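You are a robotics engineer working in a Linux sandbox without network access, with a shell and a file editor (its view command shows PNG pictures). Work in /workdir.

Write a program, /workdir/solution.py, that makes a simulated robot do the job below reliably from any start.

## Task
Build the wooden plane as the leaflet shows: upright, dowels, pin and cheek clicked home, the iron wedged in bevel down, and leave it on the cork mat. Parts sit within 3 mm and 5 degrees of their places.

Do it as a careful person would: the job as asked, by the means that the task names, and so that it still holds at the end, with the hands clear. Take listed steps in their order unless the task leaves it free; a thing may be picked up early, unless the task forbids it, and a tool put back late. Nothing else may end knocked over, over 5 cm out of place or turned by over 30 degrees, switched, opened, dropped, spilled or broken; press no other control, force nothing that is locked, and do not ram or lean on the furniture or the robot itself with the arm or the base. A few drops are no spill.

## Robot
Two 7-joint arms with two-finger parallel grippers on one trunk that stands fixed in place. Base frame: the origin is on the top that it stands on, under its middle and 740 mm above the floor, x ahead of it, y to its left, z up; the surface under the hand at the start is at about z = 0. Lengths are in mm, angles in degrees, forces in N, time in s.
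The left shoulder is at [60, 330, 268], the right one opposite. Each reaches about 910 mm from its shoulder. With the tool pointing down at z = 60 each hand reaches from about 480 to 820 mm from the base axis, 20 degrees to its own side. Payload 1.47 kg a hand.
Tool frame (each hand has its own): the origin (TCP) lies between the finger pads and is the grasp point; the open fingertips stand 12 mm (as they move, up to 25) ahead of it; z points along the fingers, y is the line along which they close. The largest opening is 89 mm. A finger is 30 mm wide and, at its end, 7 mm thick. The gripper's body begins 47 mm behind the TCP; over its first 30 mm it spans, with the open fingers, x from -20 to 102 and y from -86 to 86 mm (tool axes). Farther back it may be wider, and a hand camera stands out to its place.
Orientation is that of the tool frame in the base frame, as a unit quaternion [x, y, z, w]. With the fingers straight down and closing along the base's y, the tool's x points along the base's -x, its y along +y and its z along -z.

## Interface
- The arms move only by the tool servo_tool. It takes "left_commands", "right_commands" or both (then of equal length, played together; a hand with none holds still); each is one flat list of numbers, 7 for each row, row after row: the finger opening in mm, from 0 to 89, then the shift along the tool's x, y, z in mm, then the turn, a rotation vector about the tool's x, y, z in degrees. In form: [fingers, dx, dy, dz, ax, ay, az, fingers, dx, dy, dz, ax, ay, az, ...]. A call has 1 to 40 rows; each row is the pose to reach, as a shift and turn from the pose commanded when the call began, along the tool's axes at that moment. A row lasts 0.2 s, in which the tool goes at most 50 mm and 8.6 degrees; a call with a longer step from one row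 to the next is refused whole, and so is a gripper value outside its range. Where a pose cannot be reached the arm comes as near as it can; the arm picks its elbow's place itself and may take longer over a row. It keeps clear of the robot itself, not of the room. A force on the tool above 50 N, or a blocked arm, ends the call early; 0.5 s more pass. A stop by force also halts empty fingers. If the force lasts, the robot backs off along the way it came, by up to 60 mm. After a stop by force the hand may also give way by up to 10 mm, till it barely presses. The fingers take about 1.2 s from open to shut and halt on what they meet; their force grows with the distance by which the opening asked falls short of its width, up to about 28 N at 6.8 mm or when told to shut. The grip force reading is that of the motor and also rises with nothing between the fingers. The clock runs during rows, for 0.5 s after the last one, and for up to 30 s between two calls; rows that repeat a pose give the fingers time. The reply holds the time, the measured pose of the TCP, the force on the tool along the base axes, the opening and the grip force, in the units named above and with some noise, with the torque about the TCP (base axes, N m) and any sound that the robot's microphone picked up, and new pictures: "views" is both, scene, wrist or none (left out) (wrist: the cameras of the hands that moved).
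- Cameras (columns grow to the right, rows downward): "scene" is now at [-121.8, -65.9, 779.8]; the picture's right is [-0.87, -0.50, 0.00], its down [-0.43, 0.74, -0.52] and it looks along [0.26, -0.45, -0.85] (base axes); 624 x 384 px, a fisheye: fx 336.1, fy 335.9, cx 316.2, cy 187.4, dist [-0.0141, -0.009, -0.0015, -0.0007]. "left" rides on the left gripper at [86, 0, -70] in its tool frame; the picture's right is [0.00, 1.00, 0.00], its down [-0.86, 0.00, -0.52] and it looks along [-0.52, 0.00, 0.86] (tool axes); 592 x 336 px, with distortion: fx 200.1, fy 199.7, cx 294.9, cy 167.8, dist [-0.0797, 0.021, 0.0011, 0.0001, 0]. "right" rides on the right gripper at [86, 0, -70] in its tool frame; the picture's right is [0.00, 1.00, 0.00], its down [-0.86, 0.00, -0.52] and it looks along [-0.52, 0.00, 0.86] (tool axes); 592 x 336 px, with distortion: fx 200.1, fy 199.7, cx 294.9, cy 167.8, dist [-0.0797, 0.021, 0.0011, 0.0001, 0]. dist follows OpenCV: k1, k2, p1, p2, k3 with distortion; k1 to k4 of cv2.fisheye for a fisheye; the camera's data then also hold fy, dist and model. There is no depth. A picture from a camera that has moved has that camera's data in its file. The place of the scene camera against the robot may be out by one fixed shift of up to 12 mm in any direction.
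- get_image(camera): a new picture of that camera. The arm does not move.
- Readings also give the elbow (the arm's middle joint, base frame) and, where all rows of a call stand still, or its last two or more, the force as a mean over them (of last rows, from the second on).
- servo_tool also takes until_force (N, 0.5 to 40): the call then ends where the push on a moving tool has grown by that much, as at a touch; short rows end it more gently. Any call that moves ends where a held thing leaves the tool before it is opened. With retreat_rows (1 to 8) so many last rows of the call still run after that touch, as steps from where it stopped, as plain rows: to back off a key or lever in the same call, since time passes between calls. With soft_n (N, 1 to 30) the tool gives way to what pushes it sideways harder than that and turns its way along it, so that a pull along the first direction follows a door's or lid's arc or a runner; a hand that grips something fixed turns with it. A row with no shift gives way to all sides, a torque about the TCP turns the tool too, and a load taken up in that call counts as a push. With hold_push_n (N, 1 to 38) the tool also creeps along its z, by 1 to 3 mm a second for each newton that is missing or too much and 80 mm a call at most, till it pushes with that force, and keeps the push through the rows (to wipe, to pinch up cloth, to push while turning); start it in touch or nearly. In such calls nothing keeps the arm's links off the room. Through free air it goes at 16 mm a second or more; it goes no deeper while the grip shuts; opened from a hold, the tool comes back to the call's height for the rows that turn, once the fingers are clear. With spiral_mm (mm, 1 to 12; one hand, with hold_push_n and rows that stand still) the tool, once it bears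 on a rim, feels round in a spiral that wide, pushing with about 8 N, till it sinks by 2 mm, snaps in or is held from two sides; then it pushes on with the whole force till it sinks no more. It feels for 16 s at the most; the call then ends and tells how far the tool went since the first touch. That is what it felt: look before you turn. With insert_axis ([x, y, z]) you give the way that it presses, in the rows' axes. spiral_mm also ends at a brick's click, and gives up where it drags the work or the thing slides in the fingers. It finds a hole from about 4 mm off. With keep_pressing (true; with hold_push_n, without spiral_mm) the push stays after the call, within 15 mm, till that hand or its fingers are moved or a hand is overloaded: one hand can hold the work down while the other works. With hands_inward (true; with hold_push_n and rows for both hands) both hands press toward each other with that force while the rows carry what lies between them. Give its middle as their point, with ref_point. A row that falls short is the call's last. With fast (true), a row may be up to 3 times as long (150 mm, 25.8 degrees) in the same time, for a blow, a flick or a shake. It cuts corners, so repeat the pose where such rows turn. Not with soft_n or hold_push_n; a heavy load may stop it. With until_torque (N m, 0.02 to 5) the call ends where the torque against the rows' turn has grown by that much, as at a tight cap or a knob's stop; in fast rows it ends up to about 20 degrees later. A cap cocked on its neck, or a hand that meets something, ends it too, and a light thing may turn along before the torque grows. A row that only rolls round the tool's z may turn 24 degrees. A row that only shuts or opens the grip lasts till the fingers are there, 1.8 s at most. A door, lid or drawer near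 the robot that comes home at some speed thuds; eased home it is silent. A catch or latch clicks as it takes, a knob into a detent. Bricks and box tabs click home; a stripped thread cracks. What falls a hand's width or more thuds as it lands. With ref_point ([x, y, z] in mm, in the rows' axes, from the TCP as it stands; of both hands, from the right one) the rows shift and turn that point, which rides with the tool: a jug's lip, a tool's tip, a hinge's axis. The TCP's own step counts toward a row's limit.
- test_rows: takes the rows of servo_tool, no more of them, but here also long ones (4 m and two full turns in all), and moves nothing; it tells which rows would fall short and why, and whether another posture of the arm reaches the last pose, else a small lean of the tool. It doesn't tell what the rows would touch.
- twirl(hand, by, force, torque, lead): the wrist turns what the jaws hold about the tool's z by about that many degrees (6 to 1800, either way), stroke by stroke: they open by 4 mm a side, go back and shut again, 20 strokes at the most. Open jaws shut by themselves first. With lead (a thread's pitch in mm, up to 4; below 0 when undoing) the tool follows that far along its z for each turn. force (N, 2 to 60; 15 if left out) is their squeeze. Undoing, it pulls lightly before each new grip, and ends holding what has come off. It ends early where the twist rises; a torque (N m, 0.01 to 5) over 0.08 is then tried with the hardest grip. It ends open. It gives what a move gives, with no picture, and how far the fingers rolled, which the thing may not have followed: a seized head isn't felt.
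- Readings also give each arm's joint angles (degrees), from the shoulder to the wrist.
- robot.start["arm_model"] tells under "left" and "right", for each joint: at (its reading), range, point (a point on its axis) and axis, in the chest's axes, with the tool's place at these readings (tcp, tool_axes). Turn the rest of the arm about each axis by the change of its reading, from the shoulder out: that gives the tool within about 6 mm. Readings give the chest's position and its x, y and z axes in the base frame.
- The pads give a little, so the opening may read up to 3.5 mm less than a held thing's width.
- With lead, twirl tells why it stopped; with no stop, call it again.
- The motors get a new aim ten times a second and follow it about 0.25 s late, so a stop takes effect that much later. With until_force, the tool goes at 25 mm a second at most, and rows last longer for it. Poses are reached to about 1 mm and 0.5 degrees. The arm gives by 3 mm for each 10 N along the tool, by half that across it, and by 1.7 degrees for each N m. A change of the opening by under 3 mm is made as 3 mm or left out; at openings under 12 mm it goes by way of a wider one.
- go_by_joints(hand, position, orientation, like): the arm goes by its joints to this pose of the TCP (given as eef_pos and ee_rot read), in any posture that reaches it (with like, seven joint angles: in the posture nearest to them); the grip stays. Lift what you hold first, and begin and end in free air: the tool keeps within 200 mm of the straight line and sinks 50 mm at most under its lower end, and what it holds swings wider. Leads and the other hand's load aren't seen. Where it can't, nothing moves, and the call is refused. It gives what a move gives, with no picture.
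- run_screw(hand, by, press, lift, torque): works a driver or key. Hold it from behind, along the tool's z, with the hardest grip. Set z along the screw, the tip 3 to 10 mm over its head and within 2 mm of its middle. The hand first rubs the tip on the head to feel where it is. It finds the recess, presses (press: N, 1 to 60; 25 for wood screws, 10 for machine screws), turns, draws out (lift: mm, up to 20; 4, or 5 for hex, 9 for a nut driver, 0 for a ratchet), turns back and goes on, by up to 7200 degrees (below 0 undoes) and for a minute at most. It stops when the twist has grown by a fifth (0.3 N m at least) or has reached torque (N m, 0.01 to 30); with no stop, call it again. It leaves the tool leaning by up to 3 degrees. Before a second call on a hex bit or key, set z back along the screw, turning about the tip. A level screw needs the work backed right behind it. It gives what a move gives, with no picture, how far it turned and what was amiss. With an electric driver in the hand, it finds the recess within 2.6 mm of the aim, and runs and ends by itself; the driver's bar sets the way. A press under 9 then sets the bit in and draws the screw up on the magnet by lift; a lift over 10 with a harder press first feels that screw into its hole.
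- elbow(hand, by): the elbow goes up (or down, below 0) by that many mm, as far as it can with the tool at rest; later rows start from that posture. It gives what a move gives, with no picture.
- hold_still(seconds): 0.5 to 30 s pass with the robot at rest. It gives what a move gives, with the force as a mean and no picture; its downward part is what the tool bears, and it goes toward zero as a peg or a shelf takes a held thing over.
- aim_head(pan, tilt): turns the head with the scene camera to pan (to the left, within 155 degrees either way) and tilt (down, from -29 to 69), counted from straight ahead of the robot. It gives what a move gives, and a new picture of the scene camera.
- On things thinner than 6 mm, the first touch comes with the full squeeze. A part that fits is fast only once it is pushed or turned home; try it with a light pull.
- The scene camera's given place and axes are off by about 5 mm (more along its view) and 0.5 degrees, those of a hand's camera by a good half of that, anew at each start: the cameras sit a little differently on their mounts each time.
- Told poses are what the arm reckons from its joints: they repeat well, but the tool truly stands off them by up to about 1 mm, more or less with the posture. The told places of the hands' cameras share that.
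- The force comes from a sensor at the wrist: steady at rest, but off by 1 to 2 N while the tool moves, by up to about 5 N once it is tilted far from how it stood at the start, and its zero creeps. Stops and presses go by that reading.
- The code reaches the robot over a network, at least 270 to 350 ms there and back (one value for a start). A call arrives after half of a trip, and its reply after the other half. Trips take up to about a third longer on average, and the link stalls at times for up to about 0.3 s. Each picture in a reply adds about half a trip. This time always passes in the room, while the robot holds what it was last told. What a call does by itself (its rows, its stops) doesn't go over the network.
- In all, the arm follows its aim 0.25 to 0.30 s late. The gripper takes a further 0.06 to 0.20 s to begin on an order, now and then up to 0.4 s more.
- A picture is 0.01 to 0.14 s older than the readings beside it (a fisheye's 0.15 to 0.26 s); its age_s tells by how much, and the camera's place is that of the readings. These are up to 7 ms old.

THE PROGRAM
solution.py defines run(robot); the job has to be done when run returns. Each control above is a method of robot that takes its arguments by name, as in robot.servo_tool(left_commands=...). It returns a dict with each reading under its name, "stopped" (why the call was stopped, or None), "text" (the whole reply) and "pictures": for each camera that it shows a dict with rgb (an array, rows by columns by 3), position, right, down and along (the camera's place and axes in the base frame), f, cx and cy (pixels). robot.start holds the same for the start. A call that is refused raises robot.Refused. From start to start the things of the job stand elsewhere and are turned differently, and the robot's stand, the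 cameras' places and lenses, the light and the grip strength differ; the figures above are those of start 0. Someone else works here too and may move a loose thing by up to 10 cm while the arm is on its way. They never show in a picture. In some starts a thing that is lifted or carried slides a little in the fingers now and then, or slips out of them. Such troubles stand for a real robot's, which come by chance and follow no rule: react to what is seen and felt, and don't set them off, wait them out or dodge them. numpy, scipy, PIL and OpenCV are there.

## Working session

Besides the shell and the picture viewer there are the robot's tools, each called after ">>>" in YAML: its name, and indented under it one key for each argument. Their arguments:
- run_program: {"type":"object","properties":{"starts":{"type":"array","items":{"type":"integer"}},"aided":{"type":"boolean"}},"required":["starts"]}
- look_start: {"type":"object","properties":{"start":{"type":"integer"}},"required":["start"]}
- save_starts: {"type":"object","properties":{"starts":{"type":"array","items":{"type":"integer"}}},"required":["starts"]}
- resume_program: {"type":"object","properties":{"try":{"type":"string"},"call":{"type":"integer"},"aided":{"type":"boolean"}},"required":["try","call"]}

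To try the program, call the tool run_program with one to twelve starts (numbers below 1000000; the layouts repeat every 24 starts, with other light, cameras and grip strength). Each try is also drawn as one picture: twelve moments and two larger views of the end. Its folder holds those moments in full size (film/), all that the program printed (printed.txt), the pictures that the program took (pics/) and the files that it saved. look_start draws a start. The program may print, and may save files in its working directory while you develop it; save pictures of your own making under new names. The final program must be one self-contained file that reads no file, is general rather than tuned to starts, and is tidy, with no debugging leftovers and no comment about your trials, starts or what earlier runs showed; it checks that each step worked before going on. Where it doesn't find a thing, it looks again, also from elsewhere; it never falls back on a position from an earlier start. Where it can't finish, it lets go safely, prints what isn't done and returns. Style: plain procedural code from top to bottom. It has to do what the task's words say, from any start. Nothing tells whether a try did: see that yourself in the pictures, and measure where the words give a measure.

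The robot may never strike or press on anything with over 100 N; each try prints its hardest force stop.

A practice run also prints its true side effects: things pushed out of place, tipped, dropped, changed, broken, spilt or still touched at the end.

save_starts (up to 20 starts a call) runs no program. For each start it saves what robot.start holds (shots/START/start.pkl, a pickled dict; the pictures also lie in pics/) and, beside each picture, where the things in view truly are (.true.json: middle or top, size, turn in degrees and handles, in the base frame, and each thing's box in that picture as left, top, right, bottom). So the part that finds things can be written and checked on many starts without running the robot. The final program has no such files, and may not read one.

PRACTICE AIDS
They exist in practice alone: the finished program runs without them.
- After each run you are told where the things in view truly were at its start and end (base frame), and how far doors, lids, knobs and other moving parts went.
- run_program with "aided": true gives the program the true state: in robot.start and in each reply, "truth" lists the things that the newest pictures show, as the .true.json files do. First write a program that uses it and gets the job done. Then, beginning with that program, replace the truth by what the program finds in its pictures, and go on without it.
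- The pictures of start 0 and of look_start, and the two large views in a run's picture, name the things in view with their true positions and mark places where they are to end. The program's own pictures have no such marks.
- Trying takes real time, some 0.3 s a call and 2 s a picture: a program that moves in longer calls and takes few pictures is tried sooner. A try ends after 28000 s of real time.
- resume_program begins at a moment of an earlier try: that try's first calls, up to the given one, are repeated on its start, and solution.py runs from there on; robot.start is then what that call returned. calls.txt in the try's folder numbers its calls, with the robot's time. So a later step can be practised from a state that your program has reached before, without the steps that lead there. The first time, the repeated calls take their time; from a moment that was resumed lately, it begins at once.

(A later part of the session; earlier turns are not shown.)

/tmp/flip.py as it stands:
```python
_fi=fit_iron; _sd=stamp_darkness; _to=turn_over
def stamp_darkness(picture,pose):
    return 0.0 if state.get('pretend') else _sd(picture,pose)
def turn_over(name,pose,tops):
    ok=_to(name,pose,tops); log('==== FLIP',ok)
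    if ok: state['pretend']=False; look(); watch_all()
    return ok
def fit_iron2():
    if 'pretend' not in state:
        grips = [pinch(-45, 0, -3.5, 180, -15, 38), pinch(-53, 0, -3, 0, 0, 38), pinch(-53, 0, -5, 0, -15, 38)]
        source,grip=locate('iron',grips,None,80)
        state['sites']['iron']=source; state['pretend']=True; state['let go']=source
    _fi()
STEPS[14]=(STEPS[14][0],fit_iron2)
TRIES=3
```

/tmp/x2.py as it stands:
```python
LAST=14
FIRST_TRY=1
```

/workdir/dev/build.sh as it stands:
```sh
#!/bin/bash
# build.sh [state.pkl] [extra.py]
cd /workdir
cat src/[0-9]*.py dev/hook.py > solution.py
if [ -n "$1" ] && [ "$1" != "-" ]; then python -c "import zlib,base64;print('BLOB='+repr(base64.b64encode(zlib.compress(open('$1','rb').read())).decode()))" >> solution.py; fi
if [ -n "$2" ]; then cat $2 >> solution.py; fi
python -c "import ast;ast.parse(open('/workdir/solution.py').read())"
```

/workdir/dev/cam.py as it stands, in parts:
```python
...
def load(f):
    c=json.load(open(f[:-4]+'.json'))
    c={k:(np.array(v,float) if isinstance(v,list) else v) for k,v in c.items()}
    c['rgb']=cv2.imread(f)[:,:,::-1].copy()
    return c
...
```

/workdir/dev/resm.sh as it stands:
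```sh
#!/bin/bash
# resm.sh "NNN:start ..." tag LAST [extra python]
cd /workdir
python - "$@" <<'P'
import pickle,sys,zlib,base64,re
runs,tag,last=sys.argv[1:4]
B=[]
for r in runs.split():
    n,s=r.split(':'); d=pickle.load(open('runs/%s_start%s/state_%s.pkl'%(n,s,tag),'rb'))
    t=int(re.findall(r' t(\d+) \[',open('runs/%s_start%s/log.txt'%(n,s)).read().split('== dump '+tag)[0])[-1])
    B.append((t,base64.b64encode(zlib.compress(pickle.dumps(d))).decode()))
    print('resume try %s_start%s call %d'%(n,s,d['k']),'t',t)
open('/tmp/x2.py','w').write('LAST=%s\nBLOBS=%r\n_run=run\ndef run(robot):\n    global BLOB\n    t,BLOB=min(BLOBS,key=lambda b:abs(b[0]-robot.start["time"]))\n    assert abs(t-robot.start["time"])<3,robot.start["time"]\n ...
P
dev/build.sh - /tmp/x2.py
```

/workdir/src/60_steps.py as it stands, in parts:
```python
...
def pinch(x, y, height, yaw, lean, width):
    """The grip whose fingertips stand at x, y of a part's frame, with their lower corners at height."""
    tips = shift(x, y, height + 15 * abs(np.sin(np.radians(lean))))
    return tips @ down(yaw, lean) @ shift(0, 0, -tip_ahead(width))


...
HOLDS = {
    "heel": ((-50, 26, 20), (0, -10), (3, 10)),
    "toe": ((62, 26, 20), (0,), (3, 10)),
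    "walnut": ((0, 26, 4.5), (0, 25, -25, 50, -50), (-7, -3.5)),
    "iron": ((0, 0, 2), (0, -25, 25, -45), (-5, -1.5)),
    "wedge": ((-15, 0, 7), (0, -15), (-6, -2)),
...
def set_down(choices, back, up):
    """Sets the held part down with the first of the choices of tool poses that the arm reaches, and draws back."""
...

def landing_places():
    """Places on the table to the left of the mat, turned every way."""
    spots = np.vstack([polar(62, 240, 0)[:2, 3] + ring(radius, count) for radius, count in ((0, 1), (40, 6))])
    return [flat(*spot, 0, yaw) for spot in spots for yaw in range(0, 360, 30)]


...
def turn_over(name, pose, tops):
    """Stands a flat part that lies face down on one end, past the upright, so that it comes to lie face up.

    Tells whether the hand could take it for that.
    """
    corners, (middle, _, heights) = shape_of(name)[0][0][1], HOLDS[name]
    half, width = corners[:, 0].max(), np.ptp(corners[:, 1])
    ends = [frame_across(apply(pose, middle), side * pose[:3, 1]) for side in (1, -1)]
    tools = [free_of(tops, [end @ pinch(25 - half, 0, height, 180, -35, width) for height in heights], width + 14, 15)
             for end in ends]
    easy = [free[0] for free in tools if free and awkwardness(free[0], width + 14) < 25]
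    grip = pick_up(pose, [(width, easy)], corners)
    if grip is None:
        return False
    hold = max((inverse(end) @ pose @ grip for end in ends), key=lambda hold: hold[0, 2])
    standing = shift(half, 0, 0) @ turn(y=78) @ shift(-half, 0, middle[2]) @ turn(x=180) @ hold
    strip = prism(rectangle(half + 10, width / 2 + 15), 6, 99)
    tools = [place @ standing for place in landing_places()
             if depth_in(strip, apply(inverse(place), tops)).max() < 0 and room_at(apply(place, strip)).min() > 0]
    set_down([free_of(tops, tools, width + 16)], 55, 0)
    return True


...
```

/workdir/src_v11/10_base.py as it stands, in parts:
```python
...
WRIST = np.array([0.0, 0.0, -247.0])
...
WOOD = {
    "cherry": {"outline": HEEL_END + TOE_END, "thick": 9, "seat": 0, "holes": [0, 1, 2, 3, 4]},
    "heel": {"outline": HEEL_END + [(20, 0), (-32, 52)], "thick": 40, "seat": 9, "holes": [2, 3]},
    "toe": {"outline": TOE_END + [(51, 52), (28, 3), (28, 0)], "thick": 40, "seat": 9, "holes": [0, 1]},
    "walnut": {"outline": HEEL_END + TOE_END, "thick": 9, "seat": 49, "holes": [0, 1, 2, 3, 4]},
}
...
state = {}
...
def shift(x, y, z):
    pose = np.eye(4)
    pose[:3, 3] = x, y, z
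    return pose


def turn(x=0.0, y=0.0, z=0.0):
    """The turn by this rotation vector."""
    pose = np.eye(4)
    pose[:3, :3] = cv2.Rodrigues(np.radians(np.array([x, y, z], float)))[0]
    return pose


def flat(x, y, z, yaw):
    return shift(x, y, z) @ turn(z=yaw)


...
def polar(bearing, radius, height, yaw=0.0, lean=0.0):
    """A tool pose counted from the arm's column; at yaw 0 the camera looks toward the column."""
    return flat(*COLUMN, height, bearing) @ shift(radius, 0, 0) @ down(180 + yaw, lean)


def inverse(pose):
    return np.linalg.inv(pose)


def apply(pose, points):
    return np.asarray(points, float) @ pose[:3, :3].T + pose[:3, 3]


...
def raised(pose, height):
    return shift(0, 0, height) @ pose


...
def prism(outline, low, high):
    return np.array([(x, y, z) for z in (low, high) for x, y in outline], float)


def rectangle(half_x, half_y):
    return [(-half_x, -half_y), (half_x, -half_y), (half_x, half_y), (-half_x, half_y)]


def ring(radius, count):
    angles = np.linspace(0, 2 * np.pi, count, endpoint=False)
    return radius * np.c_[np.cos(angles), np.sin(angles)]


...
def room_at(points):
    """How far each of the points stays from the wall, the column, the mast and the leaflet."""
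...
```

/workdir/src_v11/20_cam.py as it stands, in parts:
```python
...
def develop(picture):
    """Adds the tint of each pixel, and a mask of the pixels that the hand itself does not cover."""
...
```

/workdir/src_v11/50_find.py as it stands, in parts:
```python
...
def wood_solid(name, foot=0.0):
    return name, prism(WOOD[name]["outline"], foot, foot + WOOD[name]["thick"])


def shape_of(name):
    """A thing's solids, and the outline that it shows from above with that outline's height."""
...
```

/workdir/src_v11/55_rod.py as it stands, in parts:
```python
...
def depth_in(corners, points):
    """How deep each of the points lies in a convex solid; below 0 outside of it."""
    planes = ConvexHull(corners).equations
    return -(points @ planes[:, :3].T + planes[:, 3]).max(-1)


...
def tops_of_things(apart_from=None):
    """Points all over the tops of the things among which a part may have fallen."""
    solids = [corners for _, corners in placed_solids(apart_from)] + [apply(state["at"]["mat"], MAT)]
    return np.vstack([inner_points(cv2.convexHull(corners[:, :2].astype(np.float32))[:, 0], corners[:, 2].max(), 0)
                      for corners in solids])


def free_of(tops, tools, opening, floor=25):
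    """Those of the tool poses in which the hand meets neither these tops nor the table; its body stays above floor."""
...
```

```bash
cd /workdir && grep -E '====|tumbled|ALL|DROP|turn_over|set_down|grasp|look.*turn_over' runs/092_start251/log.txt | cut -c1-200 | head -70
```

```text
==== STEP 13 put in the iron
      tumbled iron [ 261.65 -548.26   20.2 ] yaw -87 tilt 2 share 0.97 ERR [ 0.8  -0.01] -0.7
344 move<grasp<pick_up  t662 [260.1, -498.5, 96.2] F [-0.1, 0.1, -0.2] w 51.5 q 8 -44 -33 177 -74 57 121  
345 feel<grasp<pick_up {'until_force': 8} t667 [260.0, -499.0, 41.1] F [-0.6, 0.0, -0.2] w 51.5 q 10 -22 -39 174 -90 42 139  
346 set_fingers<grasp<pick_up  t669 [260.0, -499.0, 41.1] F [-0.7, 0.0, -0.1] w 38.1 q 10 -22 -39 174 -90 42 139  
347 move<pick_up<turn_over  t672 [259.5, -498.5, 126.3] F [-0.4, 0.2, -1.7] w 38.1 q 7 -52 -28 176 -66 63 113  
349 travel<hover_over<set_down  t683 [246.0, -162.1, 232.1] F [-0.6, -0.3, -1.6] w 38.1 q 104 -55 -34 150 -40 92 -46  
350 travel<hover_over<set_down  t687 [190.2, -117.9, 182.6] F [-0.2, 0.2, -1.3] w 38.1 q 123 -29 -9 168 -59 90 -33  
352 move<set_down<turn_over  t689 [190.9, -118.0, 125.3] F [-0.1, 0.0, -1.3] w 38.1 q 121 -13 -10 169 -63 79 -22  
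353 feel<set_down<turn_over {'until_force': 3} t692 [190.6, -117.6, 106.2] F [0.0, 0.0, 0.9] w 38.1 q 120 -7 -10 168 -64 76 -18 TOUCH 
354 release<set_down<turn_over  t694 [190.5, -117.6, 106.2] F [-0.1, 0.1, 0.7] w 38.1 q 120 -7 -10 168 -64 76 -18  
355 set_fingers<release<set_down  t696 [190.5, -117.6, 106.2] F [-0.1, 0.3, 0.2] w 54.2 q 120 -7 -10 168 -64 76 -18  
356 release<set_down<turn_over  t698 [139.6, -117.5, 127.4] F [-0.2, 0.2, 0.0] w 54.2 q 126 -9 -3 164 -51 82 -20  
357 move<set_down<turn_over  t700 [139.5, -117.8, 193.6] F [-0.3, 0.4, 0.2] w 54.2 q 128 -24 -2 163 -49 94 -31  
==== FLIP True
   look 61 turn_over<retrieve
   ALL thick plane iron [168.0, -118.0, 2.0] yaw 0 tilt 180 z [0.0, 4.0]
      tumbled iron [ 167.48 -116.61    6.91] yaw 0 tilt 10 share 0.85 ERR [1.22 1.72] -0.7
373 move<grasp<pick_up  t736 [192.7, -117.3, 75.2] F [-0.4, 0.1, 0.1] w 52.1 q 88 -33 -38 170 -31 41 80  
374 feel<grasp<pick_up {'until_force': 8} t741 [192.8, -117.4, 22.9] F [-0.5, 0.3, 1.1] w 52.1 q 93 -16 -44 171 -31 22 79 TOUCH 
375 set_fingers<grasp<pick_up  t743 [193.0, -116.8, 24.6] F [-0.8, -0.4, 5.5] w 38.1 q 93 -16 -44 171 -31 23 79  
378 travel<hover_over<set_down  t753 [260.8, -576.9, 117.0] F [-0.3, 0.3, -1.3] w 38.1 q 18 -51 -68 152 -53 64 78  
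380 move<set_down<retrieve  t756 [261.3, -576.3, 60.4] F [-0.3, 0.3, -1.2] w 38.1 q 25 -46 -82 154 -61 54 80  
381 feel<set_down<retrieve {'until_force': 3} t759 [261.2, -576.9, 40.5] F [-0.4, 0.0, 0.1] w 38.1 q 28 -44 -88 154 -64 50 82 TOUCH 
382 release<set_down<retrieve  t760 [261.2, -576.9, 40.5] F [-0.2, -0.3, 0.2] w 38.1 q 28 -44 -88 154 -64 50 82  
383 set_fingers<release<set_down  t762 [261.3, -576.9, 40.4] F [-0.6, -0.1, -0.2] w 54.2 q 28 -44 -88 154 -64 50 82  
384 release<set_down<retrieve  t765 [261.3, -576.6, 105.9] F [0.0, -0.1, 0.2] w 54.2 q 19 -49 -70 152 -54 62 77  
385 move<set_down<retrieve  t766 [260.8, -577.1, 106.7] F [-0.3, -0.2, -0.3] w 54.2 q 19 -49 -70 152 -53 62 77  
      tumbled iron [ 261.29 -550.44   20.02] yaw -88 tilt 0 share 0.93 ERR [ 1.36 -0.17] -0.6
==== FLIP False
==== SETBACK the iron was not found within reach
   ALL toe block [255.0, -393.0, 30.0] yaw -90 tilt 90 z [4.0, 56.0] | thick plane iron [260.0, -552.0, 18.0] yaw -88 tilt 180 z [16.0, 20.0] | plane wedge [191.0, -554.0, 21.0] yaw -87 tilt 5 z [8.0,
      tumbled iron [ 261.11 -550.37   20.21] yaw -88 tilt 1 share 0.94 ERR [ 1.2  -0.11] -0.6
==== FLIP False
==== SETBACK the iron was not found within reach
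   ALL toe block [255.0, -393.0, 30.0] yaw -90 tilt 90 z [4.0, 56.0] | thick plane iron [260.0, -552.0, 18.0] yaw -88 tilt 180 z [16.0, 20.0] | plane wedge [191.0, -554.0, 21.0] yaw -87 tilt 5 z [8.0,
      tumbled iron [ 261.32 -554.04   19.89] yaw 91 tilt 2 share 0.93 ERR [ 1.35 -0.3 ] 179.4
==== FLIP False
==== SETBACK the iron was not found within reach
   ALL toe block [255.0, -393.0, 30.0] yaw -90 tilt 90 z [4.0, 56.0] | thick plane iron [260.0, -552.0, 18.0] yaw -88 tilt 180 z [16.0, 20.0] | plane wedge [191.0, -554.0, 21.0] yaw -87 tilt 5 z [8.0,
==== FAILED Traceback (most recent call last):
```

```bash
cd /workdir && python - <<'E'
f='src/60_steps.py'; s=open(f).read()
old=s[s.index("    tools = [free_of(tops, [end @ pinch(25 - half"):s.index("    easy = [free[0]")]
new='''    tools = [free_of(tops, [end @ pinch(x - half, 0, height, 180, -35, width) for height in heights], width + 14, 15)
             for x in (25, 12) for end in ends]
'''
s=s.replace(old,new)
open(f,'w').write(s)
E
dev/resm.sh "075:240 075:241 075:250 075:251" 12 13 "$(cat /tmp/flip.py)"; ls runs/052_start10/state_set* runs/053_start18/state_set* runs/055_start153/state_set*
```

```text
resume try 075_start240 call 369 t 703
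resume try 075_start241 call 353 t 711
resume try 075_start250 call 307 t 610
resume try 075_start251 call 316 t 593
runs/052_start10/state_set03_0.pkl
runs/052_start10/state_set03_1.pkl
runs/052_start10/state_set03_2.pkl
runs/052_start10/state_set06_0.pkl
runs/052_start10/state_set07_0.pkl
runs/052_start10/state_set07_1.pkl
runs/052_start10/state_set08_0.pkl
runs/052_start10/state_set09_0.pkl
runs/052_start10/state_set09_1.pkl
runs/052_start10/state_set09_2.pkl
runs/052_start10/state_set09_3.pkl
runs/052_start10/state_set09_4.pkl
runs/052_start10/state_set09_5.pkl
runs/053_start18/state_set08_0.pkl
runs/053_start18/state_set09_0.pkl
runs/053_start18/state_set09_1.pkl
runs/053_start18/state_set09_2.pkl
runs/053_start18/state_set09_3.pkl
runs/053_start18/state_set09_4.pkl
runs/053_start18/state_set09_5.pkl
runs/055_start153/state_set09_0.pkl
runs/055_start153/state_set09_1.pkl
runs/055_start153/state_set09_2.pkl
runs/055_start153/state_set09_3.pkl
runs/055_start153/state_set09_4.pkl
runs/055_start153/state_set09_5.pkl
runs/055_start153/state_set09_6.pkl
runs/055_start153/state_set09_7.pkl
```

>>> resume_program:
  try: "075_start251"
  call: 316
  aided: true

```text
start 251: the program ran to its end; ended at 1023 s after 179 calls; force stops 0; side effects: none; picture: runs/093_start251/film.png
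truly, at the start (base frame, mm): cork mat top [165.0, -330.0, 4.0], turned -90.0 degrees; cherry plane cheek middle [186.0, -331.0, 9.0], turned -88.0 degrees; heel block middle [166.0, -93.0, 20.0], turned -108.0 degrees; toe block middle [74.0, -80.0, 20.0], turned -77.0 degrees; thick plane iron middle [261.0, -550.0, 18.0], turned -87.0 degrees; plane wedge middle [191.0, -554.0, 21.0], turned -87.0 degrees; plane dowel middle [305.0, -45.0, 36.0], turned -94.0 degrees; plane dowel middle [303.0, -79.0, 36.0], turned -94.0 degrees; plane dowel middle [298.0, -147.0, 36.0], turned -94.0 degrees; plane dowel middle [296.0, -181.0, 36.0], turned -94.0 degrees; brass cross pin middle [301.0, -113.0, 36.0], turned -94.0 degrees; walnut plane cheek middle [57.0, -589.0, 5.0], turned -71.0 degrees; ribbed rest middle [226.0, -552.0, 8.0], turned -87.0 degrees; dowel block middle [301.0, -113.0, 12.0], turned -94.0 degrees; wooden plane leaflet middle [475.0, -302.0, 133.0], turned -98.0 degrees; raised panel middle [225.0, 108.0, 9.0], turned -90.0 degrees
truly, at the end (base frame, mm): cork mat top [165.0, -330.0, 4.0], turned -90.0 degrees; cherry plane cheek middle [280.0, -332.0, 30.0], turned -90.0 degrees; heel block middle [255.0, -294.0, 30.0], turned -90.0 degrees; toe block middle [255.0, -394.0, 30.0], turned -90.0 degrees; thick plane iron middle [256.0, -314.0, 45.0], turned -90.0 degrees; plane wedge middle [191.0, -554.0, 21.0], turned -87.0 degrees; brass cross pin middle [254.0, -338.0, 39.0], turned -90.0 degrees; walnut plane cheek middle [231.0, -332.0, 30.0], turned -90.0 degrees; wooden plane leaflet middle [475.0, -302.0, 133.0], turned -98.0 degrees; dowel block middle [300.0, -113.0, 12.0], turned -94.0 degrees; ribbed rest middle [226.0,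 -552.0, 8.0], turned -87.0 degrees; panelled door leaflet middle [479.0, 420.0, 133.0], turned -90.0 degrees; raised panel middle [225.0, 200.0, 9.0], turned -90.0 degrees; raised panel middle [225.0, 108.0, 9.0], turned -90.0 degrees
```

```bash
cd /workdir && grep -E '====|tumbled|ALL|DROP|WATCH thick|CHECK' runs/093_start251/log.txt | cut -c1-200 | head -70; dev/resm.sh "055:153 053:18" set09_1 9 'FIRST_TRY=1; TRIES=3
_restore=restore
def restore(robot,blob):
    _restore(robot,blob); state["step"]-=1
_to=turn_over
def turn_over(name,pose,tops):
    ok=_to(name,pose,tops); log("==== FLIP",ok)
    if ok: look(); watch_all()
    return ok'; for r in 055_start153 053_start18 052_start10; do grep -A3 -E 'STEP 9|SETBACK' runs/$r/log.txt | grep -E 'STEP 9|ALL.*walnut|dump set09' | sed -E 's/.*(walnut plane cheek[^|]*).*/\1/' | head -14; done
```

```text
==== STEP 13 put in the iron
   CHECK iron [0. 0. 0.] 0.00
      tumbled iron [ 261.62 -548.24   20.29] yaw -87 tilt 1 share 0.98 ERR [0.76 0.  ] -0.6
==== FLIP True
   ALL thick plane iron [167.0, -120.0, 2.0] yaw 0 tilt 180 z [0.0, 4.0]
      tumbled iron [ 165.66 -118.73    6.1 ] yaw 0 tilt 9 share 0.89 ERR [0.42 1.57] -0.9
      tumbled iron [ 261.27 -550.63   19.87] yaw -88 tilt 1 share 0.93 ERR [ 1.36 -0.37] -1.5
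==== FLIP True
   ALL thick plane iron [234.0, -117.0, 16.0] yaw -2 tilt 13 z [0.0, 32.0]
      tumbled iron [ 235.81 -117.3    18.63] yaw 176 tilt 14 share 0.95 ERR [ 0.61 -0.23] 178.8
   WATCH thick plane iron [257.0, -256.0, 105.0] rel [ -0.6 -23.8 -50. ] yaw -91 tilt 45 z [60.0, 151.0]
   CHECK iron [ 0.95 -1.12  0.  ] 0.78
==== DONE
resume try 055_start153 call 278 t 604
resume try 053_start18 call 328 t 673
==== STEP 9 put on the walnut cheek
walnut plane cheek [168.0, -325.0, 9.0] yaw -94 tilt 180 z [4.0, 13.0]
== dump set09_0 after call 256
walnut plane cheek [168.0, -325.0, 9.0] yaw -94 tilt 180 z [4.0, 13.0]
== dump set09_1 after call 278
walnut plane cheek [168.0, -325.0, 9.0] yaw -94 tilt 180 z [4.0, 13.0]
== dump set09_2 after call 304
walnut plane cheek [168.0, -325.0, 9.0] yaw -94 tilt 180 z [4.0, 13.0]
== dump set09_3 after call 330
walnut plane cheek [168.0, -325.0, 9.0] yaw -94 tilt 180 z [4.0, 13.0]
== dump set09_4 after call 358
walnut plane cheek [168.0, -325.0, 9.0] yaw -94 tilt 180 z [4.0, 13.0]
== dump set09_5 after call 384
walnut plane cheek [168.0, -325.0, 9.0] yaw -94 tilt 180 z [4.0, 13.0]
==== STEP 9 put on the walnut cheek
walnut plane cheek [112.0, -552.0, 5.0] yaw -95 tilt 180 z [0.0, 9.0]
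== dump set09_0 after call 311
walnut plane cheek [119.0, -553.0, 5.0] yaw -94 tilt 180 z [0.0, 9.0]
== dump set09_1 after call 328
walnut plane cheek [127.0, -553.0, 5.0] yaw -93 tilt 180 z [0.0, 9.0]
== dump set09_2 after call 345
walnut plane cheek [127.0, -553.0, 5.0] yaw -93 tilt 180 z [0.0, 9.0]
== dump set09_3 after call 362
walnut plane cheek [136.0, -554.0, 5.0] yaw -93 tilt 180 z [0.0, 9.0]
== dump set09_4 after call 379
walnut plane cheek [142.0, -555.0, 5.0] yaw -96 tilt 180 z [0.0, 9.0]
== dump set09_5 after call 397
==== STEP 9 put on the walnut cheek
walnut plane cheek [197.0, -397.0, 9.0] yaw -87 tilt 180 z [4.0, 13.0]
== dump set09_0 after call 625
walnut plane cheek [173.0, -117.0, 5.0] yaw -32 tilt 180 z [0.0, 9.0] 
== dump set09_1 after call 736
walnut plane cheek [173.0, -117.0, 5.0] yaw -32 tilt 180 z [0.0, 9.0] 
== dump set09_2 after call 815
walnut plane cheek [173.0, -117.0, 5.0] yaw -32 tilt 180 z [0.0, 9.0] 
== dump set09_3 after call 895
walnut plane cheek [173.0, -117.0, 5.0] yaw -32 tilt 180 z [0.0, 9.0] 
== dump set09_4 after call 974
walnut plane cheek [173.0, -117.0, 5.0] yaw -32 tilt 180 z [0.0, 9.0] 
== dump set09_5 after call 1053
```

>>> resume_program:
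  try: "055_start153"
  call: 278
  aided: true

```text
start 153: the program ran to its end; ended at 864 s after 115 calls; force stops 0; side effects: none; picture: runs/094_start153/film.png
truly, at the start (base frame, mm): cork mat top [165.0, -330.0, 4.0], turned -90.0 degrees; cherry plane cheek middle [168.0, -338.0, 9.0], turned -98.0 degrees; heel block middle [171.0, -124.0, 20.0], turned -88.0 degrees; toe block middle [45.0, -143.0, 20.0], turned -98.0 degrees; thick plane iron middle [234.0, -553.0, 18.0], turned -94.0 degrees; plane wedge middle [164.0, -548.0, 21.0], turned -94.0 degrees; plane dowel middle [303.0, -40.0, 36.0], turned -105.0 degrees; plane dowel middle [294.0, -73.0, 36.0], turned -105.0 degrees; plane dowel middle [277.0, -139.0, 36.0], turned -105.0 degrees; plane dowel middle [268.0, -172.0, 36.0], turned -105.0 degrees; brass cross pin middle [285.0, -106.0, 36.0], turned -105.0 degrees; walnut plane cheek middle [24.0, -581.0, 5.0], turned -75.0 degrees; ribbed rest middle [199.0, -550.0, 8.0], turned -94.0 degrees; dowel block middle [285.0, -106.0, 12.0], turned -105.0 degrees; wooden plane leaflet middle [464.0, -370.0, 133.0], turned -96.0 degrees; raised panel middle [225.0, 108.0, 9.0], turned -90.0 degrees
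truly, at the end (base frame, mm): cork mat top [165.0, -330.0, 4.0], turned -90.0 degrees; cherry plane cheek middle [261.0, -334.0, 9.0], turned -89.0 degrees; heel block middle [260.0, -297.0, 33.0], turned -89.0 degrees; toe block middle [261.0, -396.0, 33.0], turned -89.0 degrees; thick plane iron middle [234.0, -553.0, 18.0], turned -94.0 degrees; plane wedge middle [164.0, -548.0, 21.0], turned -94.0 degrees; plane dowel middle [258.0, -262.0, 35.0], turned -67.0 degrees; plane dowel middle [250.0, -308.0, 35.0], turned -90.0 degrees; plane dowel middle [249.0, -388.0, 35.0], turned -90.0 degrees; plane dowel middle [266.0, -410.0, 35.0], turned 114.0 degrees; brass cross pin middle [270.0, -341.0, 35.0], turned -89.0 degrees; walnut plane cheek middle [261.0, -334.0, 58.0], turned -89.0 degrees; wooden plane leaflet middle [464.0, -370.0, 133.0], turned -96.0 degrees; dowel block middle [284.0, -106.0, 12.0], turned -105.0 degrees; ribbed rest middle [199.0, -550.0, 8.0], turned -94.0 degrees; panelled door leaflet middle [479.0, 420.0, 133.0], turned -90.0 degrees
```

>>> resume_program:
  try: "053_start18"
  call: 328
  aided: true

```text
start 18: the program ran to its end; ended at 1775 s after 473 calls; force stops 0; side effects: wp cover is still touched; picture: runs/095_start18/film.png
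truly, at the start (base frame, mm): cork mat top [165.0, -330.0, 4.0], turned -90.0 degrees; cherry plane cheek middle [217.0, -320.0, 9.0], turned -86.0 degrees; heel block middle [145.0, -77.0, 20.0], turned -97.0 degrees; toe block middle [4.0, -153.0, 20.0], turned -106.0 degrees; thick plane iron middle [266.0, -576.0, 18.0], turned -67.0 degrees; plane wedge middle [202.0, -604.0, 21.0], turned -67.0 degrees; plane dowel middle [238.0, -40.0, 36.0], turned -83.0 degrees; plane dowel middle [242.0, -74.0, 36.0], turned -83.0 degrees; plane dowel middle [250.0, -141.0, 36.0], turned -83.0 degrees; plane dowel middle [255.0, -175.0, 36.0], turned -83.0 degrees; brass cross pin middle [246.0, -107.0, 36.0], turned -83.0 degrees; walnut plane cheek middle [64.0, -616.0, 5.0], turned -72.0 degrees; wooden plane leaflet middle [476.0, -197.0, 133.0], turned -87.0 degrees; dowel block middle [246.0, -107.0, 12.0], turned -83.0 degrees; raised panel middle [225.0, 108.0, 9.0], turned -90.0 degrees; ribbed rest middle [234.0, -590.0, 8.0], turned -67.0 degrees
truly, at the end (base frame, mm): cork mat top [165.0, -330.0, 4.0], turned -90.0 degrees; cherry plane cheek middle [262.0, -330.0, 9.0], turned -89.0 degrees; heel block middle [261.0, -292.0, 33.0], turned -89.0 degrees; toe block middle [263.0, -391.0, 33.0], turned -89.0 degrees; thick plane iron middle [266.0, -576.0, 18.0], turned -67.0 degrees; plane dowel middle [259.0, -258.0, 35.0], turned -89.0 degrees; plane dowel middle [252.0, -304.0, 35.0], turned -89.0 degrees; plane dowel middle [251.0, -384.0, 35.0], turned -89.0 degrees; plane dowel middle [267.0, -405.0, 35.0], turned 91.0 degrees; brass cross pin middle [271.0, -336.0, 35.0], turned -89.0 degrees; walnut plane cheek middle [199.0, -81.0, 21.0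], turned 122.0 degrees; dowel block middle [251.0, -97.0, 12.0], turned -84.0 degrees; raised panel middle [225.0, 108.0, 9.0], turned -90.0 degrees; turned door knob middle [65.0, 86.0, 32.0], turned -90.0 degrees; wooden plane leaflet middle [476.0, -197.0, 133.0], turned -87.0 degrees; peg block middle [65.0, 145.0, 13.0], turned -90.0 degrees
```

```bash
cd /workdir && for r in 094_start153 095_start18; do echo $r; grep -E '====|tumbled|ALL|DROP|set_down<|pick_up<' runs/$r/log.txt | sed -E 's/ALL.*(walnut plane cheek[^|]*).*/ALL \1/' | cut -c1-170 | head -50; done
```

```text
094_start153
==== STEP 9 put on the walnut cheek
304 move<pick_up<turn_over  t665 [161.3, -408.1, 116.3] F [-1.1, -0.5, -1.0] w 49.6 q 0 -96 -76 165 -43 103 -92  
308 move<set_down<turn_over  t675 [172.8, -117.8, 190.3] F [-0.8, -0.5, -0.4] w 49.6 q 36 18 25 116 -1 114 6  
309 feel<set_down<turn_over {'until_force': 3} t678 [173.0, -117.1, 172.6] F [-1.2, -0.4, 0.6] w 49.6 q 37 20 25 116 -2 111 7 TOUCH 
310 release<set_down<turn_over  t680 [173.3, -116.2, 172.6] F [-1.1, -0.6, 0.1] w 49.6 q 37 20 25 116 -2 111 7  
312 release<set_down<turn_over  t684 [199.0, -72.8, 194.1] F [-0.9, -0.6, -0.4] w 65.6 q 39 27 25 102 -3 119 9  
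313 move<set_down<turn_over  t686 [199.2, -72.9, 260.2] F [-0.5, -0.6, -0.1] w 65.6 q 38 22 25 98 -1 128 8  
==== FLIP True
   ALL walnut plane cheek [135.0, -67.0, 5.0] yaw 58 tilt 180 z [0.0, 9.0] 
331 move<pick_up<turn_over  t729 [180.9, 6.4, 112.6] F [-0.6, -0.4, -0.8] w 49.6 q 68 16 -1 116 5 81 -173  
335 move<set_down<turn_over  t743 [172.9, -117.5, 193.3] F [-1.2, -0.2, -0.4] w 49.6 q 25 20 38 116 -3 114 10  
336 feel<set_down<turn_over {'until_force': 3} t747 [173.0, -116.4, 169.1] F [-0.9, -0.1, 0.5] w 49.6 q 26 23 37 116 -4 111 11 TOUCH 
337 release<set_down<turn_over  t748 [173.6, -115.8, 168.9] F [-1.2, -0.6, -0.2] w 49.6 q 26 23 37 116 -4 111 11  
339 release<set_down<turn_over  t752 [198.6, -72.1, 189.9] F [-0.9, -0.5, -0.1] w 65.6 q 29 30 36 102 -5 119 14  
340 move<set_down<turn_over  t754 [198.1, -71.9, 256.6] F [-0.9, -0.4, -0.4] w 65.6 q 29 25 37 98 -2 127 13  
==== FLIP True
   ALL walnut plane cheek [185.0, -88.0, 5.0] yaw 65 tilt 0 z [0.0, 9.0] 
==== DONE
095_start18
==== STEP 9 put on the walnut cheek
==== FLIP False
348 move<pick_up<retrieve  t717 [119.3, -552.8, 107.1] F [0.9, 0.2, -1.3] w 51.9 q -28 -59 -53 169 -48 66 56  
352 move<set_down<retrieve  t727 [174.4, -117.8, 43.9] F [-0.8, -0.8, 4.2] w 51.9 q 71 -22 -13 174 -11 27 69  
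353 feel<set_down<retrieve {'until_force': 3} t729 [175.1, -117.4, 38.5] F [0.6, -0.3, 0.5] w 51.9 q 71 -20 -13 174 -11 25 69 TOUCH 
354 release<set_down<retrieve  t730 [175.4, -116.9, 38.6] F [0.6, 0.1, -0.6] w 51.9 q 71 -20 -13 174 -11 25 69  
356 release<set_down<retrieve  t734 [175.6, -117.8, 103.1] F [0.9, 0.4, -0.8] w 67.5 q 70 -37 -11 171 -9 45 68  
357 move<set_down<retrieve  t735 [176.0, -116.9, 104.4] F [0.8, 0.2, -0.7] w 67.5 q 70 -37 -11 171 -9 46 68  
      tumbled walnut [ 173.93 -121.63   19.7 ] yaw 179 tilt 11 share 0.92 ERR [0.64 0.67] 179.8
375 move<pick_up<retrieve  t784 [175.8, -118.3, 119.7] F [0.6, 0.3, -1.1] w 52.5 q 66 -45 -9 173 -4 46 61  
380 move<set_down<retrieve  t799 [63.2, -612.5, 39.3] F [1.1, 0.5, -1.0] w 52.5 q -76 -15 -18 174 -6 10 163  
381 feel<set_down<retrieve {'until_force': 3} t802 [63.3, -612.4, 25.1] F [0.9, 0.5, -0.4] w 52.5 q -71 -10 -21 174 -2 5 160 TOUCH 
382 release<set_down<retrieve  t803 [63.3, -612.4, 25.1] F [1.2, 0.4, -0.5] w 52.5 q -71 -10 -21 174 -2 5 160  
384 release<set_down<retrieve  t807 [63.0, -611.9, 90.2] F [0.9, 0.8, -0.7] w 68.4 q -80 -31 -14 173 -7 27 165  
385 move<set_down<retrieve  t808 [64.0, -612.1, 91.6] F [0.9, 0.8, -0.7] w 68.4 q -80 -31 -13 173 -7 27 165  
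==== FLIP False
402 move<pick_up<retrieve  t848 [57.0, -592.1, 107.9] F [0.8, 0.8, -1.2] w 51.9 q -42 -46 -52 164 -43 57 14  
407 move<set_down<retrieve  t863 [197.6, -117.6, 44.4] F [-0.9, -0.8, 5.8] w 51.9 q 89 -23 -41 171 -31 30 -102  
408 move<set_down<retrieve  t865 [197.7, -117.0, 42.9] F [1.1, -1.6, 5.8] w 51.9 q 89 -22 -41 171 -30 29 -102  
409 feel<set_down<retrieve {'until_force': 3} t866 [197.3, -117.9, 40.7] F [1.0, 0.6, -1.1] w 51.9 q 89 -22 -41 171 -30 28 -102 TOUCH 
410 release<set_down<retrieve  t868 [196.4, -118.2, 41.3] F [1.1, 0.5, -0.8] w 51.9 q 89 -22 -41 171 -30 29 -102  
412 release<set_down<retrieve  t872 [196.8, -118.4, 106.3] F [1.1, 0.6, -0.6] w 67.2 q 86 -39 -34 168 -27 49 -102  
413 move<set_down<retrieve  t873 [197.3, -117.5, 107.2] F [0.8, 0.6, -0.5] w 67.2 q 86 -39 -34 167 -27 49 -102  
      tumbled walnut [ 171.93 -122.97   20.09] yaw 179 tilt 13 share 0.89 ERR [1.58 0.51] 180.0
432 move<pick_up<retrieve  t926 [172.1, -120.3, 121.5] F [0.7, 0.8, -1.3] w 52.5 q 84 -55 -34 174 -30 52 -101  
438 move<set_down<retrieve  t942 [63.8, -612.8, 39.2] F [0.8, 1.1, -1.0] w 52.5 q -42 -23 -65 170 -56 18 17  
439 feel<set_down<retrieve {'until_force': 3} t945 [63.2, -613.1, 25.1] F [0.9, 0.8, 0.7] w 52.5 q -37 -16 -70 170 -55 11 17 TOUCH 
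440 release<set_down<retrieve  t946 [63.2, -613.1, 25.1] F [0.5, 0.8, 0.5] w 52.5 q -37 -16 -70 170 -55 11 17  
442 release<set_down<retrieve  t950 [63.0, -612.5, 89.9] F [0.6, 1.0, -0.2] w 68.7 q -49 -42 -54 169 -50 38 14  
443 move<set_down<retrieve  t952 [63.1, -612.6, 91.0] F [0.8, 0.8, -0.2] w 68.7 q -49 -42 -54 169 -50 39 14  
==== FLIP False
461 move<pick_up<retrieve  t995 [64.7, -616.6, 107.4] F [0.8, 0.7, -1.1] w 51.9 q -76 -25 -13 162 -8 42 169  
466 move<set_down<retrieve  t1010 [171.0, -116.8, 43.8] F [0.0, 0.2, 4.0] w 51.9 q 50 -23 16 175 12 27 54  
467 feel<set_down<retrieve {'until_force': 3} t1012 [171.4, -117.1, 38.5] F [1.0, 1.4, 0.7] w 51.9 q 50 -21 16 175 12 25 54 TOUCH 
468 release<set_down<retrieve  t1014 [170.1, -117.0, 38.2] F [0.7, 0.6, -0.6] w 51.9 q 50 -21 17 175 12 25 55  
470 release<set_down<retrieve  t1018 [170.5, -116.7, 102.8] F [0.7, 0.7, -0.6] w 67.5 q 51 -38 14 171 12 46 54  
471 move<set_down<retrieve  t1019 [170.6, -116.8, 103.7] F [0.8, 0.9, -0.6] w 67.5 q 51 -38 14 171 11 46 54  
==== SETBACK the fallen part does not come to lie face up
   ALL walnut plane cheek [171.0, -117.0, 20.0] yaw 0 tilt 171 z [0.0, 40.0] 
      tumbled walnut [ 171.86 -121.6    21.05] yaw 179 tilt 13 share 0.88 ERR [2.49 0.93] 179.9
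493 move<pick_up<retrieve  t1075 [195.9, -119.0, 126.0] F [0.6, 1.3, -1.2] w 52.8 q 51 -45 2 173 10 45 44  
498 move<set_down<retrieve  t1090 [56.1, -589.6, 39.4] F [1.2, 1.1, -1.2] w 52.8 q -83 -20 -12 179 0 11 156  
499 feel<set_down<retrieve {'until_force': 3} t1092 [56.3, -590.7, 25.1] F [1.4, 1.4, 1.4] w 52.8 q -79 -14 -14 178 2 6 154 TOUCH 
500 release<set_down<retrieve  t1094 [56.7, -591.2, 24.9] F [0.7, 1.8, 0.7] w 52.8 q -79 -14 -14 178 2 6 154  
502 release<set_down<retrieve  t1098 [56.5, -590.4, 89.8] F [0.9, 1.1, -0.6] w 68.7 q -87 -37 -7 177 -1 30 158  
503 move<set_down<retrieve  t1099 [56.5, -590.7, 90.9] F [1.2, 1.1, -0.6] w 68.7 q -87 -37 -7 177 -1 30 158  
==== FLIP False
521 move<pick_up<retrieve  t1147 [58.2, -594.8, 107.6] F [0.9, 0.7, -1.1] w 51.9 q -86 -31 -5 166 -3 44 163  
526 move<set_down<retrieve  t1162 [196.4, -116.9, 45.1] F [0.4, 0.3, 5.2] w 51.9 q 40 -20 22 172 16 27 47  
527 move<set_down<retrieve  t1163 [196.5, -117.2, 42.9] F [0.2, 1.3, 5.9] w 51.9 q 40 -20 22 172 16 26 46  
```

```bash
cd /workdir && python - <<'E'
f='src/60_steps.py'; s=open(f).read()
old=s[s.index("def landing_places():"):s.index("def turn_over(")]
new='''def landing_places(footprint, tops):
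    """Places on the table to the left of the mat, turned every way, where a footprint meets nothing."""
    spots = np.vstack([polar(62, 240, 0)[:2, 3] + ring(radius, count) for radius, count in ((0, 1), (40, 6))])
    places, space = [flat(*spot, 0, yaw) for spot in spots for yaw in range(0, 360, 30)], prism(footprint, 6, 99)
    return [place for place in places
            if depth_in(space, apply(inverse(place), tops)).max() < -4 and room_at(apply(place, space)).min() > 4]


def landings(name, part, grip, tops):
    """Free tool poses that set a held part down, turned as given, on a landing place."""
    part = shift(*-apply(part, HOLDS[name][0])) @ part
    corners = apply(part, shape_of(name)[0][0][1])
    tools = [raised(place, -corners[:, 2].min()) @ part @ grip for place in landing_places(corners[:, :2], tops)]
    return free_of(tops, [tool for tool in tools if room_at(apply(tool, [WRIST]))[0] > 100], state["width"] + 16, 5)


'''
s=s.replace(old,new)
old=s[s.index("    strip = prism("):s.index("    set_down([free_of(tops, tools, width + 16)]")]
new='''    tools = [place @ standing for place in landing_places(rectangle(half + 6, width / 2 + 10), tops)]
'''
s=s.replace(old,new)
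open(f,'w').write(s)
E
grep -n -A8 'def depth_in' src/*.py; grep -n -A14 'def placed_solids' src/*.py; cat > /tmp/t.py <<'E'
exec(open('/workdir/dev/off.py').read())
import os,time
log=lambda *a:None
for s in range(240,252):
    d=pickle.load(open('runs/075_start%d/state_08.pkl'%s,'rb')); state.update(d)
    state['survey']=[develop({**p,'rgb':p['rgb'].astype(np.float32)}) for p in state['survey']]
    tops=tops_of_things('walnut'); t=time.time()
    corners=wood_solid('walnut')[1]
    part=turn(x=180); part=shift(*-apply(part,HOLDS['walnut'][0]))@part
    pl=landing_places(apply(part,corners)[:,:2],tops); t=time.time()-t
    res=[]
    def pick_up(pose,choices,corners):
        res.append(len(choices[0][1])>0); return None
    state['held']=None
    for p in pl[::3]: turn_over('walnut',raised(p,4.5)@part,tops)
    print(s,len(pl),'%.2fs'%t,'flip picks',sum(res),len(res),'stand places',len(landing_places(rectangle(101,36),tops)),len(landing_places(rectangle(68,29),tops)), 'heel',len(landing_places(np.array(WOOD['heel']['outline'])+[50,-26],tops)))
    d=pickle.load(open('runs/075_start%d/state_06.pkl'%s,'rb')); state.update(d)
    state['survey']=[develop({**p,'rgb':p['rgb'].astype(np.float32)}) for p in state['survey']]
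    print('     heel w/ toe there',len(landing_places(np.array(WOOD['heel']['outline'])+[50,-26],tops_of_things('heel'))))
E
python /tmp/t.py
```

```text
src/55_rod.py:23:def depth_in(corners, points):
src/55_rod.py-24-    """How deep each of the points lies in a convex solid; below 0 outside of it."""
src/55_rod.py-25-    planes = ConvexHull(corners).equations
src/55_rod.py-26-    return -(points @ planes[:, :3].T + planes[:, 3]).max(-1)
src/55_rod.py-27-
src/55_rod.py-28-
src/55_rod.py-29-def streaks(picture, name):
src/55_rod.py-30-    """For each pixel, how much it looks like part of a thin thing of the named tint."""
src/55_rod.py-31-    narrow, wide = (cv2.morphologyEx(likeness(picture, name), cv2.MORPH_OPEN,
src/55_rod.py:10:def placed_solids(apart_from=None):
src/55_rod.py-11-    """The solids, in the base frame, of the body, the block with its rods, the rest and the parts that wait."""
src/55_rod.py-12-    body, block = "upright" if "upright" in state["at"] else "body", state["at"]["block"]
src/55_rod.py-13-    things = [(state["at"][body], shape_of(body)[0]), (block, shape_of("block")[0])]
src/55_rod.py-14-    things += [(block @ shift(SLOTS[number], 0, 8), [rod_solid(number)]) for number in state["in block"]]
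src/55_rod.py-15-    others = {"heel", "toe", "walnut", *BLADES} - {apart_from, *dict(state["built"])}
src/55_rod.py-16-    things += [(pose, shape_of(name)[0]) for name in sorted(others) for pose in places_of(name)[:1]]
src/55_rod.py-17-    sites = [state["sites"][name] for name in BLADES if name in state["sites"]]
src/55_rod.py-18-    sites += [pose for name in BLADES if name not in state["sites"] for pose in places_of(name)[:1]]
src/55_rod.py-19-    things += [(pose, [("rest", corners) for corners in HALF_REST]) for pose in sites if pose[2, 3] > REST_TOP - 1]
src/55_rod.py-20-    return [(name, apply(pose, corners)) for pose, solids in things for name, corners in solids]
src/55_rod.py-21-
src/55_rod.py-22-
src/55_rod.py-23-def depth_in(corners, points):
src/55_rod.py-24-    """How deep each of the points lies in a convex solid; below 0 outside of it."""
240 26 0.12s flip picks 7 9 stand places 16 46 heel 64
     heel w/ toe there 46
241 26 0.12s flip picks 7 9 stand places 14 44 heel 65
     heel w/ toe there 65
242 26 0.14s flip picks 8 9 stand places 16 44 heel 65
     heel w/ toe there 61
243 41 0.13s flip picks 12 14 stand places 26 58 heel 76
     heel w/ toe there 75
244 38 0.12s flip picks 11 13 stand places 28 58 heel 73
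     heel w/ toe there 68
245 7 0.12s flip picks 1 3 stand places 2 16 heel 36
     heel w/ toe there 35
246 7 0.12s flip picks 1 3 stand places 2 22 heel 35
     heel w/ toe there 35
247 20 0.13s flip picks 6 7 stand places 12 38 heel 60
     heel w/ toe there 55
248 24 0.12s flip picks 7 8 stand places 16 44 heel 64
     heel w/ toe there 28
249 23 0.12s flip picks 7 8 stand places 20 48 heel 65
     heel w/ toe there 64
250 28 0.12s flip picks 9 10 stand places 16 48 heel 68
     heel w/ toe there 67
251 34 0.12s flip picks 11 12 stand places 22 56 heel 71
     heel w/ toe there 61
```

```bash
cd /workdir && sed -i 's/prism(footprint, 6, 99)/prism(footprint, 9, 99)/' src/60_steps.py && python /tmp/t.py | grep -v 'w/'; dev/resm.sh "055:153 053:18 052:10" set09_1 9 'FIRST_TRY=1; TRIES=3
_restore=restore
def restore(robot,blob):
    _restore(robot,blob); state["step"]-=1
_to=turn_over
def turn_over(name,pose,tops):
    ok=_to(name,pose,tops); log("==== FLIP",ok)
    if ok: look(); watch_all()
    return ok'
```

```text
240 52 0.12s flip picks 14 18 stand places 38 62 heel 73
241 53 0.13s flip picks 13 18 stand places 34 60 heel 73
242 51 0.12s flip picks 14 17 stand places 38 60 heel 73
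243 71 0.13s flip picks 17 24 stand places 58 78 heel 82
244 70 0.12s flip picks 21 24 stand places 56 78 heel 81
245 23 0.12s flip picks 4 8 stand places 12 22 heel 41
246 21 0.11s flip picks 2 7 stand places 10 32 heel 42
247 41 0.13s flip picks 11 14 stand places 28 50 heel 67
248 47 0.13s flip picks 14 16 stand places 34 58 heel 71
249 50 0.12s flip picks 13 17 stand places 38 64 heel 75
250 53 0.13s flip picks 12 18 stand places 42 64 heel 76
251 62 0.12s flip picks 16 21 stand places 50 76 heel 81
resume try 055_start153 call 278 t 604
resume try 053_start18 call 328 t 673
resume try 052_start10 call 736 t 1662
```

>>> resume_program:
  try: "053_start18"
  call: 328
  aided: true

```text
start 18: the program ran to its end; ended at 1625 s after 410 calls; force stops 0; side effects: none; picture: runs/096_start18/film.png
truly, at the start (base frame, mm): cork mat top [165.0, -330.0, 4.0], turned -90.0 degrees; cherry plane cheek middle [217.0, -320.0, 9.0], turned -86.0 degrees; heel block middle [145.0, -77.0, 20.0], turned -97.0 degrees; toe block middle [4.0, -153.0, 20.0], turned -106.0 degrees; thick plane iron middle [266.0, -576.0, 18.0], turned -67.0 degrees; plane wedge middle [202.0, -604.0, 21.0], turned -67.0 degrees; plane dowel middle [238.0, -40.0, 36.0], turned -83.0 degrees; plane dowel middle [242.0, -74.0, 36.0], turned -83.0 degrees; plane dowel middle [250.0, -141.0, 36.0], turned -83.0 degrees; plane dowel middle [255.0, -175.0, 36.0], turned -83.0 degrees; brass cross pin middle [246.0, -107.0, 36.0], turned -83.0 degrees; walnut plane cheek middle [64.0, -616.0, 5.0], turned -72.0 degrees; wooden plane leaflet middle [476.0, -197.0, 133.0], turned -87.0 degrees; dowel block middle [246.0, -107.0, 12.0], turned -83.0 degrees; raised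 panel middle [225.0, 108.0, 9.0], turned -90.0 degrees; ribbed rest middle [234.0, -590.0, 8.0], turned -67.0 degrees
truly, at the end (base frame, mm): cork mat top [165.0, -330.0, 4.0], turned -90.0 degrees; cherry plane cheek middle [262.0, -330.0, 9.0], turned -89.0 degrees; heel block middle [261.0, -292.0, 33.0], turned -89.0 degrees; toe block middle [263.0, -391.0, 33.0], turned -89.0 degrees; thick plane iron middle [266.0, -576.0, 18.0], turned -67.0 degrees; plane dowel middle [259.0, -258.0, 35.0], turned -89.0 degrees; plane dowel middle [252.0, -304.0, 35.0], turned -89.0 degrees; plane dowel middle [251.0, -384.0, 35.0], turned -89.0 degrees; plane dowel middle [267.0, -405.0, 35.0], turned 91.0 degrees; brass cross pin middle [271.0, -336.0, 35.0], turned -89.0 degrees; walnut plane cheek middle [153.0, -84.0, 5.0], turned 60.0 degrees; dowel block middle [247.0, -107.0, 12.0], turned -83.0 degrees; turned door knob middle [65.0, 86.0, 32.0], turned -90.0 degrees; raised panel middle [225.0, 108.0, 9.0], turned -90.0 degrees; peg block middle [65.0, 145.0, 13.0], turned -90.0 degrees; raised panel middle [225.0, 200.0, 9.0], turned -90.0 degrees
```

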